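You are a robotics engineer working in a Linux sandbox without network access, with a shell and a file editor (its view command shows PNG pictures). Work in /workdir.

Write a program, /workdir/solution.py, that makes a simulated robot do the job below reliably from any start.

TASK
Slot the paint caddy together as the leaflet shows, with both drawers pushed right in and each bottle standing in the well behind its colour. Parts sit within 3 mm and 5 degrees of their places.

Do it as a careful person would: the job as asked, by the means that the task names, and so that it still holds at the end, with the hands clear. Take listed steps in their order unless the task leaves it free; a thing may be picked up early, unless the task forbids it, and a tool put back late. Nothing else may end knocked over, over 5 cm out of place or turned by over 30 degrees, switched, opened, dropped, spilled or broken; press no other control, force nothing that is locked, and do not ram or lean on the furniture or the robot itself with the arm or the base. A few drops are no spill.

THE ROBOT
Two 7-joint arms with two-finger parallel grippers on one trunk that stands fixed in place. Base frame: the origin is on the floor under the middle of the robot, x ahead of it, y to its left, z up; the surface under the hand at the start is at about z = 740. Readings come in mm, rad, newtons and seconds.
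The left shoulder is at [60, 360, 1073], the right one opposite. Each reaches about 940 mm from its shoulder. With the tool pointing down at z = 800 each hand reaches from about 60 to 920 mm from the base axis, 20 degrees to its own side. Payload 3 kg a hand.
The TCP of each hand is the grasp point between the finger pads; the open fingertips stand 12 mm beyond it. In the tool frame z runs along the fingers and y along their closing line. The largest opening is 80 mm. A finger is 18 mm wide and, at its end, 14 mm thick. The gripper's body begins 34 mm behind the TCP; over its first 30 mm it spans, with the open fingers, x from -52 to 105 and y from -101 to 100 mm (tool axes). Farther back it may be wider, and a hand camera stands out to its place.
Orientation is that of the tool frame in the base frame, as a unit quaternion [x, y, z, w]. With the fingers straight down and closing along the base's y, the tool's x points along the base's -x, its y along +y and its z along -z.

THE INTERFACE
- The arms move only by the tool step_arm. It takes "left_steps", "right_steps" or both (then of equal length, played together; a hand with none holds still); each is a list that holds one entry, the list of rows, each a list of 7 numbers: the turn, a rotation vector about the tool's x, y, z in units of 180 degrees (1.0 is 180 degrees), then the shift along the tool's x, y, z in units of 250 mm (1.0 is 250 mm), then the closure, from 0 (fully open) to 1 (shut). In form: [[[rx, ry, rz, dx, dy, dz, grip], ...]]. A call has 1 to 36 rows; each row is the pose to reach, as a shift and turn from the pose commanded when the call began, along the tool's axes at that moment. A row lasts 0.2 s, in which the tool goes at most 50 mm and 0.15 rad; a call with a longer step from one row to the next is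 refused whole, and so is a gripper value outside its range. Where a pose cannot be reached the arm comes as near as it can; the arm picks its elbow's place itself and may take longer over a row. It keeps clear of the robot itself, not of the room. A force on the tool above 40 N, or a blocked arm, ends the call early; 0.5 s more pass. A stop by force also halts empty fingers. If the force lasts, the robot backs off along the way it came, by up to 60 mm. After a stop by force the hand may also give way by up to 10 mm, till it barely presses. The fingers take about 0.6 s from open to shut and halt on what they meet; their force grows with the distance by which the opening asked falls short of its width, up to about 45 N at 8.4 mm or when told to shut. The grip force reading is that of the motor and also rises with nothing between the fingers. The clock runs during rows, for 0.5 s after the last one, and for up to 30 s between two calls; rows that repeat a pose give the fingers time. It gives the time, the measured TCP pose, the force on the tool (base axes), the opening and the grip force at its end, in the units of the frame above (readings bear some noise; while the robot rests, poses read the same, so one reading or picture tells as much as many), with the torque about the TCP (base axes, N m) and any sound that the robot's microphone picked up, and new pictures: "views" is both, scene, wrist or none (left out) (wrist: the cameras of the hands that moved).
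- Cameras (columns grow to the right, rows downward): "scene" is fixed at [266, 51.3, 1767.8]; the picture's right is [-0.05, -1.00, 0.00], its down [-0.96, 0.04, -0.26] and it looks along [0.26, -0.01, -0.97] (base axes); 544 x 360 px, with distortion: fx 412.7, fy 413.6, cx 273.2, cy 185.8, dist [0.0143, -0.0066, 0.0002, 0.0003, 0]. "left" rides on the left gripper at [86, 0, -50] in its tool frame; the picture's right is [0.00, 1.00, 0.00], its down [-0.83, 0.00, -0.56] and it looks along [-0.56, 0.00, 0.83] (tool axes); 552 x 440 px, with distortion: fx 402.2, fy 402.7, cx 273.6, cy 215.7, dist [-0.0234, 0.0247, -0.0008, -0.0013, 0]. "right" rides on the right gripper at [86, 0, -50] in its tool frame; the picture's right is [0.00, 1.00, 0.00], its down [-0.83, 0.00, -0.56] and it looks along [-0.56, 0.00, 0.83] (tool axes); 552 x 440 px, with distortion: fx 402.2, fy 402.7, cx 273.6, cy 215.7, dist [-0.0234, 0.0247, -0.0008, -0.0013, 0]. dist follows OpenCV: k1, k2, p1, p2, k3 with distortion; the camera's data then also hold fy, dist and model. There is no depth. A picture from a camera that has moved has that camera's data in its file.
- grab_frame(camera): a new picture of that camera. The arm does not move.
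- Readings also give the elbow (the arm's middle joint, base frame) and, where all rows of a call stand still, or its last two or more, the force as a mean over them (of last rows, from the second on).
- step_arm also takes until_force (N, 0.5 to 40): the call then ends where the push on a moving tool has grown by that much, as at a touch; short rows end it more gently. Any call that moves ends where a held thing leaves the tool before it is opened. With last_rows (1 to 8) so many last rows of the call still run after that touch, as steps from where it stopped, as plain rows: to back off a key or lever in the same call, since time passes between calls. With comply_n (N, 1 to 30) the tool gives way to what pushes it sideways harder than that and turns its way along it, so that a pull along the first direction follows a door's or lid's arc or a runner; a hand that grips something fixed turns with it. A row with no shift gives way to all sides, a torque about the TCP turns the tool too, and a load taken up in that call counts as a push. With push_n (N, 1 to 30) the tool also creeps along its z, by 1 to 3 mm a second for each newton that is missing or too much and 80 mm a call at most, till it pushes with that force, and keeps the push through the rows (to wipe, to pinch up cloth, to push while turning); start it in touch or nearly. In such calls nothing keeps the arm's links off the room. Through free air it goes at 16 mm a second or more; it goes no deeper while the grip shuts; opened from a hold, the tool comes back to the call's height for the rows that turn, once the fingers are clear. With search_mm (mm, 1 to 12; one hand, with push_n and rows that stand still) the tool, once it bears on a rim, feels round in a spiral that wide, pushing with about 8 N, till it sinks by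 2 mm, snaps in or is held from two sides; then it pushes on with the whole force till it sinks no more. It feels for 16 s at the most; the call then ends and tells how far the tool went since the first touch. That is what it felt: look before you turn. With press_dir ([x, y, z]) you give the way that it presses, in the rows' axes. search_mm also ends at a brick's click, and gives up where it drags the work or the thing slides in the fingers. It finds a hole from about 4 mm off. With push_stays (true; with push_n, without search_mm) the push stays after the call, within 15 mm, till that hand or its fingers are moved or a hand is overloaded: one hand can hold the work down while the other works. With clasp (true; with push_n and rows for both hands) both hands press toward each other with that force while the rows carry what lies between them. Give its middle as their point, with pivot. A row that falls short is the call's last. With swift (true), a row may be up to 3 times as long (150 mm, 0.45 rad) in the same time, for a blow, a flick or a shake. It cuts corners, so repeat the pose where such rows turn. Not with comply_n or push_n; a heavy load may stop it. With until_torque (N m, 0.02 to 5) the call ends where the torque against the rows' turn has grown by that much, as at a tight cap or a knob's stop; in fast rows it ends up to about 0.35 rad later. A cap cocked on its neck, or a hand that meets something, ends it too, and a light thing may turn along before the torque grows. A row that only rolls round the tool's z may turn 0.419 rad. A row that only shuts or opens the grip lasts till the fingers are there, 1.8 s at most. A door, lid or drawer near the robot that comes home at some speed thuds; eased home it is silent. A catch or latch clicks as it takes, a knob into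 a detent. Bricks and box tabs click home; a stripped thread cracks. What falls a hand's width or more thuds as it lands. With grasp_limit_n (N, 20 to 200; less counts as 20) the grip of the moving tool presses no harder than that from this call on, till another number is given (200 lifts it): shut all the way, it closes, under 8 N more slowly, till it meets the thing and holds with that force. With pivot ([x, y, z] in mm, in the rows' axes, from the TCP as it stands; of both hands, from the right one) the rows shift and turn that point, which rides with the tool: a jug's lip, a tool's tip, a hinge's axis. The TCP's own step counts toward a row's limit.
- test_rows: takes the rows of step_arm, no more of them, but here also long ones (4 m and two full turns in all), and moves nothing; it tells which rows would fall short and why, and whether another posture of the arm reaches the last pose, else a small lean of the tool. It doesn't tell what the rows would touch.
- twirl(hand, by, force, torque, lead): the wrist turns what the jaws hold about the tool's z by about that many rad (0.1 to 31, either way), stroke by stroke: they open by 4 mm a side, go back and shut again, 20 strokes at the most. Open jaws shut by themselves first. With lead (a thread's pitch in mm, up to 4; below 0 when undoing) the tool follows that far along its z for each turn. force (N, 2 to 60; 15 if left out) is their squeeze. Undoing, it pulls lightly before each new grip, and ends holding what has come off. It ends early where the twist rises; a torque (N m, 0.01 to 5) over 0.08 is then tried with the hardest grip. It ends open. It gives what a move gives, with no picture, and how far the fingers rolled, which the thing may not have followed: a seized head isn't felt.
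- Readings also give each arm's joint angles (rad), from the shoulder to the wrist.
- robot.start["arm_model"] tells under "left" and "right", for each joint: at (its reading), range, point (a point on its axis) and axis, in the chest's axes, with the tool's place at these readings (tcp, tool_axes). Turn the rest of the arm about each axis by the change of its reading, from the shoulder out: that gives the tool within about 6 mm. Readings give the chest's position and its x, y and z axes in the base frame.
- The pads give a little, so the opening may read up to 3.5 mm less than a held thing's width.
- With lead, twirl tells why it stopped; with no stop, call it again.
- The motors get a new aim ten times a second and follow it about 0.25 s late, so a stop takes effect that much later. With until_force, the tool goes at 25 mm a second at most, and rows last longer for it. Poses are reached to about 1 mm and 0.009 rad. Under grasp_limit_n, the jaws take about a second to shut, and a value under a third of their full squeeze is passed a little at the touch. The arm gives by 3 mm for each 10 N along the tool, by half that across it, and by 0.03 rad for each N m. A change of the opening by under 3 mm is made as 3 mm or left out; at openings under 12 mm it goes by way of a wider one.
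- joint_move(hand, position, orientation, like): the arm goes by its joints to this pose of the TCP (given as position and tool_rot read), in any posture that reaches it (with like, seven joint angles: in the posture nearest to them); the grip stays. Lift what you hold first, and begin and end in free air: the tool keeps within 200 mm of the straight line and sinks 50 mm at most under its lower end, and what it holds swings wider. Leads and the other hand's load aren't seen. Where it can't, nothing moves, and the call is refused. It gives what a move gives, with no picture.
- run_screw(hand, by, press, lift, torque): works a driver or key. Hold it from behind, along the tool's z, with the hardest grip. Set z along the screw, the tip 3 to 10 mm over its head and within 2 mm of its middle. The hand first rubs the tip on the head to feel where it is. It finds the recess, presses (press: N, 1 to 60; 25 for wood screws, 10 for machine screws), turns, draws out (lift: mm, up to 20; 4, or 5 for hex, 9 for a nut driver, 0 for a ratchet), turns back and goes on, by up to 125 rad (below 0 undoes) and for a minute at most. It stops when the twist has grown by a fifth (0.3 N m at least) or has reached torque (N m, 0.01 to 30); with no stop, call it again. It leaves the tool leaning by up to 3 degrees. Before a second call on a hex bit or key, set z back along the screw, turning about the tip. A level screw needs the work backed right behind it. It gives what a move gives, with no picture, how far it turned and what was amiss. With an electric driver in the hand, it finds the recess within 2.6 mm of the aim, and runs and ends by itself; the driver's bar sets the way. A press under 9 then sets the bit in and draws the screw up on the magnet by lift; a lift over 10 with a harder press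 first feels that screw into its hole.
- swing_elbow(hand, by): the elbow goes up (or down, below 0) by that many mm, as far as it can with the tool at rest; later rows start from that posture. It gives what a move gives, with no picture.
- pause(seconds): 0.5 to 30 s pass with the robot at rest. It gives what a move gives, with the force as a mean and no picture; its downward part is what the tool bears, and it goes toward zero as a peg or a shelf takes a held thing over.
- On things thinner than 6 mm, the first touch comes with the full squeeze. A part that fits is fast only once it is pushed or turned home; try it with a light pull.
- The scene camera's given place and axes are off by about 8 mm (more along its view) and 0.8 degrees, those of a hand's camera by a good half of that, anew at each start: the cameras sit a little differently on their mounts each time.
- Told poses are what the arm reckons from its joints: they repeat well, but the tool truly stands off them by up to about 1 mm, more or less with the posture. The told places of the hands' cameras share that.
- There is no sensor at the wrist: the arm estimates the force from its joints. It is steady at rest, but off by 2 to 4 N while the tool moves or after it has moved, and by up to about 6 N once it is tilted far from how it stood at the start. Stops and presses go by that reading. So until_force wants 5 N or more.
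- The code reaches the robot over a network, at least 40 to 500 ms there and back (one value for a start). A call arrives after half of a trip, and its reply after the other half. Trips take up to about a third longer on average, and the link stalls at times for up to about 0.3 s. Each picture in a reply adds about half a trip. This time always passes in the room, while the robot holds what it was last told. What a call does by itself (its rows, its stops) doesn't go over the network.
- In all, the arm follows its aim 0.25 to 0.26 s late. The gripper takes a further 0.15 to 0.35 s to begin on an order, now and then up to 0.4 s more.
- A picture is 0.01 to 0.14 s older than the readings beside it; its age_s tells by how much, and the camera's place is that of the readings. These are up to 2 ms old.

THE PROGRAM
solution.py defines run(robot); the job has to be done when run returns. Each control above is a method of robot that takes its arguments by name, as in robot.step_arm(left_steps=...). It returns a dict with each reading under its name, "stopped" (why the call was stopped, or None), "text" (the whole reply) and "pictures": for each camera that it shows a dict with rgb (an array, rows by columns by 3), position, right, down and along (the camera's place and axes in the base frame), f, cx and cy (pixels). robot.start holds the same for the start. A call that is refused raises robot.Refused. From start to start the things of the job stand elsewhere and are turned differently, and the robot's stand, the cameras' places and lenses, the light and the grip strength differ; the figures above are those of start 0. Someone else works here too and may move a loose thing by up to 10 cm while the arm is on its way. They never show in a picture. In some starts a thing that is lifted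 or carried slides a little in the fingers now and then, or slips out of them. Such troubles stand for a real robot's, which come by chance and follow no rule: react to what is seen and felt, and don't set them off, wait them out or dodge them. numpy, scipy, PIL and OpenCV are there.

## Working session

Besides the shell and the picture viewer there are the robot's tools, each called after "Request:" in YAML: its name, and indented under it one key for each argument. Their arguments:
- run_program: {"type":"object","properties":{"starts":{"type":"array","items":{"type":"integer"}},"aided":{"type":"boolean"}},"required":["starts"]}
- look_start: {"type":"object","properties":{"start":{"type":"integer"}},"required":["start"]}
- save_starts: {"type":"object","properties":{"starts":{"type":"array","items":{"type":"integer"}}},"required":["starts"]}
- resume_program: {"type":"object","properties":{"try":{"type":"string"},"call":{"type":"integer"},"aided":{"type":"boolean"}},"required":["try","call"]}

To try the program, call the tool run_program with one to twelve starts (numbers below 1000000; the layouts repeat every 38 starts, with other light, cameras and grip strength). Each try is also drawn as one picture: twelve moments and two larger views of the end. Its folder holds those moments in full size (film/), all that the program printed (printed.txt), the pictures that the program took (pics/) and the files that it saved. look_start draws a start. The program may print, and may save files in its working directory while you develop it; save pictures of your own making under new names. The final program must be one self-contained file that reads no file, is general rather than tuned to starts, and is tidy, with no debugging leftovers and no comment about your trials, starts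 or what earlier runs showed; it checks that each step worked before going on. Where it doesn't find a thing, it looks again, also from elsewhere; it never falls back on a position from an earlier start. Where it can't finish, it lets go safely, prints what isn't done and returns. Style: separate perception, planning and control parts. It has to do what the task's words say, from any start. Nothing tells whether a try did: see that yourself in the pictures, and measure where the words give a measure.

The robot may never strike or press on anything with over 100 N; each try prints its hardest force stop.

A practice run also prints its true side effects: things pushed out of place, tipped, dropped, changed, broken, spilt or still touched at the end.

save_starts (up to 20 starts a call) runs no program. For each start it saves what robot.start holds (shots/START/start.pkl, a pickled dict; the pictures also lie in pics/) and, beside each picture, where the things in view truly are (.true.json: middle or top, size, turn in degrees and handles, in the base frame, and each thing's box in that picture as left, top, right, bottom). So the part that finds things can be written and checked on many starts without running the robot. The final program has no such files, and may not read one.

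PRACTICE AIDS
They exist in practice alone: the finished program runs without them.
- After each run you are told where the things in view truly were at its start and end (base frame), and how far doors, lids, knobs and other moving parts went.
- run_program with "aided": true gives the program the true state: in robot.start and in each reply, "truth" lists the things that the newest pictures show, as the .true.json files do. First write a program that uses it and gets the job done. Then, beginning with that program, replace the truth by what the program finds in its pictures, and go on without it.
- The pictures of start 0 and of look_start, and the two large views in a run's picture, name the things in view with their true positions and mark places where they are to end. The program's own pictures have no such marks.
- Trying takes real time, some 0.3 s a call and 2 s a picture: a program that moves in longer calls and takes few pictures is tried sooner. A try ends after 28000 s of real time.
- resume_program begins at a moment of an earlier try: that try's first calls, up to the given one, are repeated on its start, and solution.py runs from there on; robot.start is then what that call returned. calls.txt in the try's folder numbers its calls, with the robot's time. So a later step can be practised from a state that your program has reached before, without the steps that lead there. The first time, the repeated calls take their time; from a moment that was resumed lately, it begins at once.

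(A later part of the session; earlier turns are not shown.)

```bash
cd /workdir && ls -la . src dev && wc -l src/*.py && cat src/a_head.py src/b_parts.py
```

```text
.:
total 136
drwxr-xr-x  9 agent agent  4096 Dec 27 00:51 .
drwxr-xr-x 22 root  root   4096 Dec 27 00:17 ..
drwxr-xr-x  2 agent agent  4096 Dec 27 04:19 dev
drwxr-xr-x  2 agent agent  4096 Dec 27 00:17 pics
drwxr-xr-x 35 agent agent  4096 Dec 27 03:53 runs
drwxr-xr-x 40 agent agent  4096 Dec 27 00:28 shots
-rw-r--r--  1 agent agent 99460 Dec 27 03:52 solution.py
drwxr-xr-x  2 agent agent  4096 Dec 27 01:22 src
drwxr-xr-x  3 agent agent  4096 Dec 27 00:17 start0
drwxr-xr-x  2 agent agent  4096 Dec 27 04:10 tmp

dev:
total 96
drwxr-xr-x 2 agent agent 4096 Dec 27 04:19 .
drwxr-xr-x 9 agent agent 4096 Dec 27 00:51 ..
-rw-r--r-- 1 agent agent  733 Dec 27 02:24 build.py
-rw-r--r-- 1 agent agent 1699 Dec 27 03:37 drops.py
-rw-r--r-- 1 agent agent 1229 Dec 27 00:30 e1.py
-rw-r--r-- 1 agent agent 1473 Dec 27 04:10 e10.py
-rw-r--r-- 1 agent agent 1330 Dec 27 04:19 e11.py
-rw-r--r-- 1 agent agent 2467 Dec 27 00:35 e2.py
-rw-r--r-- 1 agent agent 1539 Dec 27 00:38 e3.py
-rw-r--r-- 1 agent agent 1089 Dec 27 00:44 e4.py
-rw-r--r-- 1 agent agent 2258 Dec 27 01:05 e5.py
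-rw-r--r-- 1 agent agent 1304 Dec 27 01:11 e6.py
-rw-r--r-- 1 agent agent 1212 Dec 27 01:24 e7.py
-rw-r--r-- 1 agent agent  535 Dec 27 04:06 e8.py
-rw-r--r-- 1 agent agent  845 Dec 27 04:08 e9.py
-rw-r--r-- 1 agent agent 2970 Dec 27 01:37 fake.py
-rw-r--r-- 1 agent agent  409 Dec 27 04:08 held.py
-rw-r--r-- 1 agent agent 6507 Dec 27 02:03 hooks.py
-rwxr-xr-x 1 agent agent  291 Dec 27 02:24 lg.sh
-rw-r--r-- 1 agent agent 2158 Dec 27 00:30 lib0.py
-rw-r--r-- 1 agent agent  385 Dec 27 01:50 ov.py
-rw-r--r-- 1 agent agent 6689 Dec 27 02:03 tools.py

src:
total 120
drwxr-xr-x 2 agent agent  4096 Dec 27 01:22 .
drwxr-xr-x 9 agent agent  4096 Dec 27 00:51 ..
-rw-r--r-- 1 agent agent  2734 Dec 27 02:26 a_head.py
-rw-r--r-- 1 agent agent 10104 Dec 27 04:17 b_parts.py
-rw-r--r-- 1 agent agent 11467 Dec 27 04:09 c_vision.py
-rw-r--r-- 1 agent agent 15735 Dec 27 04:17 d_detect.py
-rw-r--r-- 1 agent agent  8273 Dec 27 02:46 e_world.py
-rw-r--r-- 1 agent agent 21178 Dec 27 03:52 f_plan.py
-rw-r--r-- 1 agent agent  5173 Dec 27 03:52 g_control.py
-rw-r--r-- 1 agent agent 23925 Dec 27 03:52 h_job.py
   96 src/a_head.py
  218 src/b_parts.py
  217 src/c_vision.py
  283 src/d_detect.py
  159 src/e_world.py
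  399 src/f_plan.py
  115 src/g_control.py
  486 src/h_job.py
 1973 total
"""Assemble the paint caddy: panels, top, drawers and bottles, in the leaflet's order.

The file has five parts: geometry and part models, perception, planning, control and the job.
Lengths are in mm, angles in rad, and poses are 4 x 4 matrices in the robot's base frame.
"""
import itertools
from collections import Counter
from dataclasses import dataclass
from functools import partial

import cv2
import numpy as np
from scipy import ndimage
from scipy.spatial.transform import Rotation

# ======================================================================================
# Geometry
# ======================================================================================

TABLE = 740.0
X, Y, Z = np.eye(3)
rad = np.radians
inv = np.linalg.inv


def unit(v):
    v = np.asarray(v, float)
    return v / np.maximum(np.linalg.norm(v, axis=-1, keepdims=True), 1e-9)


def wrap(angle):
    return (angle + np.pi) % (2 * np.pi) - np.pi


def make_pose(position=(0, 0, 0), axes=None):
    pose = np.eye(4)
    pose[:3, 3] = position
    if axes is not None:
        pose[:3, :3] = axes
    return pose


def shift(x=0.0, y=0.0, z=0.0):
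    return make_pose((x, y, z))


def turn(vector):
    return make_pose(axes=Rotation.from_rotvec(vector).as_matrix())


def twist(pose):
    """The rotation vector of a pose."""
    return Rotation.from_matrix(pose[:3, :3]).as_rotvec()


def nudge(six):
    """The pose for a shift (first three numbers) and a rotation vector (last three)."""
    return shift(*six[:3]) @ turn(six[3:])


def flat_pose(x, y, yaw, z=TABLE):
    return shift(x, y, z) @ turn(Z * yaw)


def yaw_of(pose):
    return np.arctan2(pose[1, 0], pose[0, 0])


def carry(pose, points):
    return np.asarray(points, float) @ pose[:3, :3].T + pose[:3, 3]


def gap(a, b):
    """The distance and the angle between two poses."""
    return np.linalg.norm(a[:3, 3] - b[:3, 3]), np.linalg.norm(twist(inv(a) @ b))


def box(x, y, z):
    """A box as its lowest and highest corner; a single number is a size about zero."""
    return np.array([(-s / 2, s / 2) if np.isscalar(s) else sorted(s) for s in (x, y, z)], float).T


def corners(boxes):
    picks = np.array(list(itertools.product((0, 1), repeat=3)))
    return np.concatenate([b[picks, np.arange(3)] for b in boxes])


def rays_blocked(starts, end, boxes):
    """Which of the straight lines from the starts to the end pass through one of the boxes."""
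    way = end - starts
    way = np.where(np.abs(way) < 1e-9, 1e-9, way)[:, None]
    a, b = ((boxes[:, k] + inset - starts[:, None]) / way for k, inset in ((0, 0.05), (1, -0.05)))
    enter, leave = np.minimum(a, b).max(2), np.maximum(a, b).min(2)
    return ((enter < leave) & (leave > 0) & (enter < 1)).any(1)


# ======================================================================================
# Part models
# ======================================================================================

def rectangle(width, depth, x=0.0, y=0.0):
    return np.array([(-1, -1), (1, -1), (1, 1), (-1, 1)]) * (width / 2, depth / 2) + (x, y)


def circle(radius, x=0.0, y=0.0, sides=24):
    angles = np.arange(sides) * 2 * np.pi / sides
    return radius / np.cos(np.pi / sides) * np.c_[np.cos(angles), np.sin(angles)] + (x, y)


class Shape:
    """A rigid part: boxes that fill it, and sample points along its square edges.

    Each sample has the normals and widths of its two faces, and a sign: 1 on a ridge, -1 in a fold.
    """

    def __init__(self, kind, boxes):
        self.kind = kind
        self.boxes = np.array(boxes)
        self.hiding = self.boxes
        self.corners = corners(self.boxes)
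        self.samples = np.zeros((0, 12))

    def filling(self):
        """Points spread through the part."""
        return np.array([point for low, high in self.boxes for point in itertools.product(*(
            np.linspace(a + 3, b - 3, int((b - a) / 14) + 2) if b - a > 9 else [(a + b) / 2] for a, b in zip(low, high)))])

    def girdle(self):
        """Points that lie closely round the part, where it is widest."""
        low, high = self.corners.min(0), self.corners.max(0)
        ring = np.array([(a, b) for a, b in itertools.product(np.linspace(-1, 1, 7), repeat=2) if max(abs(a), abs(b)) == 1])
        return np.insert(ring, (high - low).argmin(), 0, axis=1) * ((high - low) / 2 + 6) + (low + high) / 2

    def add_edge(self, start, end, normals, widths, sign=1):
        length = np.linalg.norm(end - start)
        count = max(1, round(length / (3 if length > 10 else 1.5)))
        for share in (np.arange(count) + 0.75) / (count + 0.5):
            row = np.r_[start + share * (end - start), normals[0], normals[1], widths, sign]
            self.samples = np.vstack([self.samples, row])

    def add_rim(self, outline, level, wall, facing=1, sign=1, axes=np.eye(3)):
        """Edges round a flat face; the outline runs anticlockwise round material, clockwise round a hole."""
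        points = np.c_[outline, np.full(len(outline), level)] @ axes
        for start, end in zip(points, np.roll(points, -1, 0)):
            outward = unit(np.cross(end - start, np.cross(axes[0], axes[1])))
            self.add_edge(start, end, (facing * axes[2], outward), (20, wall), sign)

    def add_prism(self, outline, low, high, on_face=False, axes=np.eye(3)):
        """Edges of an extruded outline, which may stand on another face of the part."""
        self.add_rim(outline, high, high - low, axes=axes)
        self.add_rim(outline, low, high - low, *((1, -1) if on_face else (-1, 1)), axes=axes)
        points = np.c_[outline, np.zeros(len(outline))] @ axes
        normal = np.cross(axes[0], axes[1])
        for before, point, after in zip(np.roll(points, 1, 0), points, np.roll(points, -1, 0)):
            sides = np.array([point - before, after - point])
            self.add_edge(point + low * axes[2], point + high * axes[2], unit(np.cross(sides, normal)),
                          np.linalg.norm(sides, axis=1), np.sign(np.cross(*sides) @ normal))

    def edges(self, eye, up):
        """The edges that face the eye: points, tangents, and for the rim of a lit face the way into it."""
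        points, normals = self.samples[:, :3], self.samples[:, 3:9].reshape(-1, 2, 3)
        widths, ridge = self.samples[:, 9:11], self.samples[:, 11] > 0
        distance = np.linalg.norm(eye - points, axis=1, keepdims=True)
        facing = np.einsum("nkj,nj->nk", normals, (eye - points) / distance)
        tangents = np.cross(normals[:, 0], normals[:, 1])
        lit = (normals @ up > 0.7) & (facing > 0.1)
        inward = -self.samples[:, 11:] * (lit[:, :, None] * normals[:, ::-1]).sum(1)
        broad = (facing * widths / distance).max(1) > 0.016
        outline = ridge & ((facing > 0).sum(1) == 1) & (broad | (np.abs(tangents @ up) > 0.5))
        crease = ridge & (facing > 0.2).all(1)
        keep = lit.any(1) & (ridge | (facing > 0.1).all(1)) | outline | crease
        return points[keep], tangents[keep], inward[keep]


class Bottle(Shape):
    """A turned part, whose edges depend on where it is seen from."""

    PROFILE = np.array([(12, 3), (12, 46), (8, 54), (9, 54), (9, 64), (5, 67), (3.5, 78)], float)

    def __init__(self):
        super().__init__("bottle", [box(24, 24, (0, 50)), box(18, 18, (50, 65)), box(9, 9, (65, 78))])
        self.hiding = self.boxes * (0.7, 0.7, 1)

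    def edges(self, eye, up):
        toward = unit([eye[0], eye[1], 0])
        across = np.cross(Z, toward)
        away = np.hypot(eye[0], eye[1])
        points, tangents = [], []
        for k in (0, 3, 5):
            (r0, z0), (r1, z1) = self.PROFILE[k:k + 2]
            slope = (r1 - r0) / (z1 - z0)
            cosine = (r0 + slope * (eye[2] - z0)) / max(away, 1e-3)
            if abs(cosine) < 0.8:
                for side, z in itertools.product((-1, 1), np.arange(z0 + 1.5, z1 - 1, 2.0)):
                    spoke = cosine * toward + side * np.sqrt(1 - cosine ** 2) * across
                    points.append((r0 + slope * (z - z0)) * spoke + z * Z)
                    tangents.append(unit(slope * spoke + Z))
        for radius, z, side in ((3.5, 78, -1), (9, 64, -1), (9, 54, 1), (12.3, 35, 1), (12.3, 16, 1)):
            for angle in np.linspace(-1, 1, 4 + int(radius / 2)):
                spoke = side * np.cos(angle) * toward + np.sin(angle) * across
                if side < 0 or away > 3 * radius:
                    points.append(radius * spoke + z * Z)
                    tangents.append(np.cross(Z, spoke))
        return np.array(points), np.array(tangents), np.zeros((len(points), 3))


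BASE_HEIGHT, PANEL_HEIGHT, PLATE, BLOCK, TAB = 16.0, 44.0, 8.0, 22.0, 8.0
PANEL_LEVEL, TOP_LEVEL = BASE_HEIGHT + PANEL_HEIGHT / 2, BASE_HEIGHT + PANEL_HEIGHT
SLOT_X, SLOT_Y, BACK_SLOT_Y = (-66.0, 0.0, 66.0), -4.0, 33.0
WELL_X, WELL_Y, DOT_Y = (-38.0, 0.0, 38.0), -4.0, -32.5
DRAWER_X, DRAWER_Y = (-33.0, 33.0), -3.0
HOLDER_Y = (-63.0, -21.0, 21.0, 63.0)


def slotted_board(kind, boxes, height, slots):
    shape = Shape(kind, boxes)
    shape.add_prism(rectangle(150, 86), 0, height)
    for x in slots:
        shape.add_rim(rectangle(6.5, 30.5, x, SLOT_Y)[::-1], height, 8)
    shape.add_rim(rectangle(80.5, 6.5, 0, BACK_SLOT_Y)[::-1], height, 8)
    return shape


def top_shape():
    block = box(114, (WELL_Y - 18, WELL_Y + 18), (PLATE, BLOCK))
    shape = slotted_board("top", [box(150, 86, (0, PLATE)), block], PLATE, SLOT_X[::2])
    shape.add_prism(rectangle(114, 36, 0, WELL_Y), PLATE, BLOCK, on_face=True)
    for x in WELL_X:
        shape.add_rim(circle(12.8, x, WELL_Y)[::-1], BLOCK, 15)
        shape.add_rim(circle(6.4, x, DOT_Y, 12)[::-1], PLATE, 1)
    return shape


def panel_shape(kind, length, tab):
    """A panel about its middle: x along it, y through it, z from one bevelled tab to the other."""
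    shape = Shape(kind, [box(length, 6, PANEL_HEIGHT), box(tab, 6, 60)])
    shape.hiding = shape.boxes - [[[0]], [[2]]] * np.array([-Z, Z])
    side = [(tab / 2, -28), (tab / 2, -22), (length / 2, -22), (length / 2, 22), (tab / 2, 22), (tab / 2, 28)]
    shape.add_prism(np.vstack([side, -np.array(side)]), -3, 3, axes=np.array([X, Z, -Y]))
    shape.samples = shape.samples[np.abs(shape.samples[:, 2]) < 27.9]
    for face, end in itertools.product((-Y, Y), (-Z, Z)):
        middle = 3 * face + 28 * end
        shape.add_edge(middle - tab / 2 * X, middle + tab / 2 * X, (0.8 * face + 0.6 * end, face), (20, 20))
    return shape


def drawer_shape():
    """An open box; its white, notched front is toward -y."""
    walls = [box((26 * s, 29 * s), 66, (0, 42)) for s in (-1, 1)] + [box(58, (30, 33), (0, 42))]
    shape = Shape("drawer", walls + [box(58, (-33, -30), (0, 42)), box(58, 66, (0, 3))])
    shape.add_prism(rectangle(58, 66), 0, 42)
    shape.add_rim(rectangle(52, 60)[::-1], 42, 39)
    x, y, z = shape.samples[:, :3].T
    shape.samples = shape.samples[~((np.abs(x) < 13) & (y < -29) & (z > 41))]
    return shape


def holder_shape():
    shape = Shape("holder", [box(150, 160, (0, BASE_HEIGHT))])
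    shape.add_prism(rectangle(150, 160), 0, BASE_HEIGHT)
    for y, length in zip(HOLDER_Y, (30.5, 30.5, 30.5, 80.5)):
        shape.add_rim(rectangle(length, 6.5, 0, y)[::-1], BASE_HEIGHT, 8)
    return shape


def leaflet_shape(ends=(-450, 450)):
    """The leaflet as a leaning wall: z runs up it from its lower edge, and it is read from -y."""
    return Shape("leaflet", [box(ends, (-6, 200), (0, 300))])


LEAFLET_LEAN = rad(25)
BASE = slotted_board("base", [box(150, 86, (0, BASE_HEIGHT))], BASE_HEIGHT, SLOT_X)
TOP, DRAWER, HOLDER, BOTTLE = top_shape(), drawer_shape(), holder_shape(), Bottle()
SHORT_PANEL, BACK_PANEL = panel_shape("panel", 66, 30), panel_shape("panel", 138, 80)


class Thing:
    """One part in the room. A part that is seated in another one moves with it."""

    def __init__(self, name, shape, pose=np.eye(4), colour=None):
        self.name, self.shape, self.colour = name, shape, colour
        self.parent, self.children = None, []
        self.local = pose

    @property
    def pose(self):
        return self.local if self.parent is None else self.parent.pose @ self.local

    @pose.setter
    def pose(self, pose):
        self.local = pose if self.parent is None else inv(self.parent.pose) @ pose

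    @property
    def upright(self):
        return self.pose[2, 2] > 0.97

    def seat(self, parent, local):
        self.unseat()
        self.parent, self.local = parent, local
        parent.children.append(self)

    def unseat(self):
        if self.parent is not None:
            self.local = self.pose
            self.parent.children.remove(self)
            self.parent = None

    def family(self):
        return [self] + [t for child in self.children for t in child.family()]

    def root(self):
        return self if self.parent is None else self.parent.root()
```

```bash
cd /workdir && cat src/c_vision.py
```

```text
# ======================================================================================
# Perception
# ======================================================================================

CAMERA_PLACE = (86, 0, -50)


class Mount:
    """What has been learnt about one hand's camera: its error on the mount and its colour cast."""

    def __init__(self):
        self.error = np.zeros(6)
        self.cast = None


def finger_boxes(opening):
    half = opening / 2
    return np.array([b for s in (-1, 1) for b in (box(19, (s * half, s * (half + 15)), (-8, 12)),
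                                                  box(22, (s * half, s * (half + 22)), (-20, -8)),
                                                  box(22, (s * half, s * (half + 27)), (-36, -20)))])


class View:
    """One picture from a hand's camera, with the tool's pose and opening at that time."""

    def __init__(self, picture, mount, tool, opening):
        self.rgb = picture["rgb"].astype(np.float32)
        axes = np.c_[picture["right"], picture["down"], picture["along"]]
        self.told = make_pose(carry(tool, CAMERA_PLACE), Rotation.from_matrix(axes).as_matrix())
        self.focal = np.array([picture["f"], picture.get("fy", picture["f"])])
        self.centre = np.array([picture["cx"], picture["cy"]])
        self.distortion = picture.get("dist", np.zeros(5))
        self.mount, self.tool, self.opening = mount, tool, opening
        self.error = np.zeros(6)
        self.memo = {}

    @property
    def pose(self):
        return self.told @ nudge(self.mount.error + self.error)

    @property
    def eye(self):
        return self.pose[:3, 3]

    def project(self, points):
        local = carry(inv(self.pose), points)
        x, y = np.moveaxis(np.clip(local[..., :2] / np.maximum(local[..., 2:], 1), -1.5, 1.5), -1, 0)
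        k1, k2, p1, p2, k3 = self.distortion
        r2 = x * x + y * y
        radial = 1 + r2 * (k1 + r2 * (k2 + r2 * k3))
        bent = np.stack([x * radial + 2 * p1 * x * y + p2 * (r2 + 2 * x * x),
                         y * radial + 2 * p2 * x * y + p1 * (r2 + 2 * y * y)], -1)
        return bent * self.focal + self.centre

    def on_level(self, pixel, z):
        """Where the ray of a pixel meets a level plane."""
        ray = self.pose[:3, :3] @ np.r_[(np.asarray(pixel) - self.centre) / self.focal, 1]
        return self.eye + ray * (z - self.eye[2]) / min(ray[2], -0.05)

    def sample(self, image, pixels):
        grid = pixels.astype(np.float32).reshape(len(pixels), -1, 2)
        values = cv2.remap(image, grid[..., 0], grid[..., 1], cv2.INTER_LINEAR, borderMode=cv2.BORDER_REPLICATE)
        return values.reshape(pixels.shape[:-1] + image.shape[2:])

    def in_frame(self, pixels, margin=4):
        return ((pixels > margin) & (pixels < np.array(self.rgb.shape[1::-1]) - 1 - margin)).all(-1)

    def sees(self, points, things):
        """Which points lie in the picture and behind neither the fingers nor one of the things."""
        seen = self.in_frame(self.project(points))
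        fingers = finger_boxes(self.opening) + np.array([[-1.5], [1.5]])
        for pose, boxes in [(self.tool, fingers)] + [(t.pose, t.shape.hiding) for t in things]:
            if seen.any():
                back = inv(pose)
                seen[seen] = ~rays_blocked(carry(back, points[seen]), carry(back, self.eye), boxes)
        return seen

    @property
    def tint(self):
        """Per pixel: log red over green and log blue over green, both relative to the mat, and log brightness."""
        if "tint" not in self.memo:
            logs = np.log(cv2.GaussianBlur(self.rgb, (0, 0), 1) + 4)
            tint = np.dstack([logs[..., 0] - logs[..., 1], logs[..., 2] - logs[..., 1], logs.mean(2)])
            if self.mount.cast is None:
                values = tint[::4, ::4].reshape(-1, 3)
                for spread in (9, 0.12, 0.06):
                    middle = np.median(values, axis=0)
                    values = values[np.abs(values - middle)[:, :2].max(1) < spread]
                self.mount.cast = np.median(values, axis=0)
            self.memo["tint"] = tint - self.mount.cast.astype(np.float32)
        return self.memo["tint"]

    def mask(self, colour):
        """Which pixels have the named colour, as zeros and ones."""
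        if colour not in self.memo:
            red, blue, light = np.moveaxis(self.tint, 2, 0)
            tests = {"red": lambda: (red > 0.65) & (blue > -0.55),
                     "green": lambda: (red < -0.25) & (blue < -0.25),
                     "blue": lambda: (blue > 0.3) & (red < -0.1),
                     "white": lambda: (light > 0.2) & (red - blue < 0.36) & (red - blue > 0.08) | (light > 0.75) & (
                         np.abs(red - blue) < 0.3),
                     "pale": lambda: (red - blue > 0.2) | (light > 0.55),
                     "birch": lambda: ((red - blue > 0.16) | (light > 0.55)) & (2 * red + blue < 0.21) & (red > -0.05),
                     "mat": lambda: (np.abs(red) < 0.09) & (np.abs(blue) < 0.11) & (np.abs(red - blue) < 0.13) & (
                         light < 0.6)}
            self.memo[colour] = tests[colour]().astype(np.float32)
        return self.memo[colour]


def find_edges(view, thing, scene, reach):
    """Look within reach (mm) of each visible model edge for the edge in the picture.

    Returns the model points (in the world), the edges' normals in the picture, how far along these the
    edges were found (pixels), a weight that is 0 where there is none, and which are rims of lit faces.
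    """
    pose = thing.pose
    points, tangents, inward = thing.shape.edges(carry(inv(pose), view.eye), pose[2, :3])
    points, tangents, inward = carry(pose, points), tangents @ pose[:3, :3].T, inward @ pose[:3, :3].T
    lit = inward.any(1)
    keep = view.sees(points, scene) & (lit | (reach < 2) | (thing.shape is BOTTLE) | (not thing.upright))
    if not keep.any():
        return np.zeros((0, 3)), np.zeros((0, 2)), np.zeros(0), np.zeros(0), np.zeros(0, bool)
    points, tangents, inward, lit = points[keep], tangents[keep], inward[keep], lit[keep]
    pixels = view.project(points)
    along = unit(view.project(points + 0.1 * tangents) - pixels)
    normals = along[:, ::-1] * (1, -1)
    normals[((view.project(points + 0.1 * inward) - pixels) * normals).sum(1) < 0] *= -1

    radius = np.clip(reach * view.focal[0] / np.linalg.norm(points - view.eye, axis=1), 2, 30)
    half = int(2 * radius.max()) + 5
    offsets = np.arange(-half, half + 1) / 2
    grid = pixels[:, None] + offsets[:, None] * normals[:, None]
    profile = sum(view.sample(view.rgb, grid + k * along[:, None]) for k in (-1.5, 0, 1.5)) / 3
    slope = ndimage.gaussian_filter1d(profile, 1.4, axis=1, order=1) * 2
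    strength = np.sqrt((slope ** 2).mean(2))
    peaks = (strength >= np.roll(strength, 1, 1)) & (strength > np.roll(strength, -1, 1))
    peaks &= (np.abs(offsets) <= radius[:, None]) & (~lit[:, None] | (slope[..., 0] > 0))
    merit = peaks * np.minimum(strength, 25) * np.exp(-(offsets / radius[:, None]) ** 2)
    rows, best = np.arange(len(points)), np.clip(merit.argmax(1), 1, 2 * half - 1)
    before, peak, after = (strength[rows, best + k] for k in (-1, 0, 1))
    found = offsets[best] + np.clip(0.25 * (before - after) / np.minimum(before - 2 * peak + after, -1e-6), -0.5, 0.5)
    weight = (merit.max(1) > 0) * np.clip((peak - 2) / 10, 0, 1)
    return points, normals, found, weight, lit


def support(view, thing, scene):
    """The share of a thing's visible edges that the picture shows in their place, and their number."""
    points, _, found, weight, lit = find_edges(view, thing, scene, 1.0)
    counted = lit if lit.sum() >= 30 else np.ones(len(lit), bool)
    allowed = np.maximum(1.0, 0.6 * view.focal[0] / np.linalg.norm(points - view.eye, axis=1))
    agree = (weight > 0.1) & (np.abs(found) < allowed)
    return (agree[counted].mean() if counted.any() else 0.0), int(counted.sum())


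def looseness(shifts, turns, axes=np.eye(3)):
    """A prior on a pose as an information matrix, from spreads along and about three axes (mm, degrees)."""
    frame = np.kron(np.eye(2), axes)
    return frame @ np.diag(np.r_[shifts, rad(turns)] ** -2.0) @ frame.T


ON_TABLE = looseness((30, 30, 0.5), (0.15, 0.15, 20))
ROUGHLY_ON_TABLE = looseness((30, 30, 5), (0.7, 0.7, 20))
ANYHOW = looseness((30, 30, 10), (15, 15, 20))


def fit(views, things, scene, priors, reaches=(6, 3, 1.5, 0.8), calibrate=False, skip=()):
    """Move each thing, with all that is seated in it, till its edges lie on those in the pictures.

    With calibrate, the camera's error on its mount and a small error of each view are fitted too.
    Pairs (view, thing) in skip are left out.
    """
    count = len(things)
    if calibrate:
        priors = [*priors, looseness((6, 6, 6), (0.7, 0.7, 0.7))] + [looseness((0.3,) * 3, (0.04,) * 3)] * len(views)
    starts = [thing.pose for thing in things]
    state = np.zeros((len(priors), 6))
    if calibrate:
        state[count:] = [views[0].mount.error] + [view.error for view in views]
    prior = np.zeros((state.size, state.size))
    for k, block in enumerate(priors):
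        prior[6 * k:6 * k + 6, 6 * k:6 * k + 6] = block
    for reach in reaches:
        matches = []
        for (v, view), (t, thing) in itertools.product(enumerate(views), enumerate(things)):
            if (view, thing) not in skip:
                parts = [find_edges(view, member, scene, reach) for member in thing.family()]
                points, normals, found, weight, _ = (np.concatenate(column) for column in zip(*parts))
                if len(points):
                    aims = (view.project(points) * normals).sum(1) + found
                    matches.append((v, t, carry(inv(thing.pose), points), normals, aims, weight))
        for tighten in (1.0, 0.6, 0.4):
            hessian, gradient = prior.copy(), -prior @ state.ravel()
            for v, t, local, normals, aims, weight in matches:
                view, pose, camera = views[v], things[t].pose, views[v].pose
                points = carry(pose, local)
                seen = carry(inv(camera), points)
                scale = view.focal[0] / seen[:, 2]
                errors = aims - (view.project(points) * normals).sum(1)
                weights = 2 * weight / (1 + (errors / np.maximum(0.5, 0.6 * tighten * reach * scale)) ** 2) ** 2
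                pull = scale[:, None] * np.c_[normals, -(normals * seen[:, :2]).sum(1) / seen[:, 2]]
                world = pull @ camera[:3, :3].T
                jacobian, blocks = np.c_[world, np.cross(points - pose[:3, 3], world)], [t]
                if calibrate:
                    own = -np.c_[pull, np.cross(seen, pull)]
                    jacobian, blocks = np.c_[jacobian, own, own], [t, count, count + 1 + v]
                index = (6 * np.array(blocks)[:, None] + np.arange(6)).ravel()
                hessian[np.ix_(index, index)] += jacobian.T @ (weights[:, None] * jacobian)
                gradient[index] += jacobian.T @ (weights * errors)
            state += np.linalg.solve(hessian, gradient).reshape(-1, 6)
            for thing, start, six in zip(things, starts, state):
                thing.pose = make_pose(start[:3, 3] + six[:3], turn(six[3:])[:3, :3] @ start[:3, :3])
            if calibrate:
                views[0].mount.error = state[count].copy()
                for view, six in zip(views, state[count + 1:]):
                    view.error = six.copy()
```

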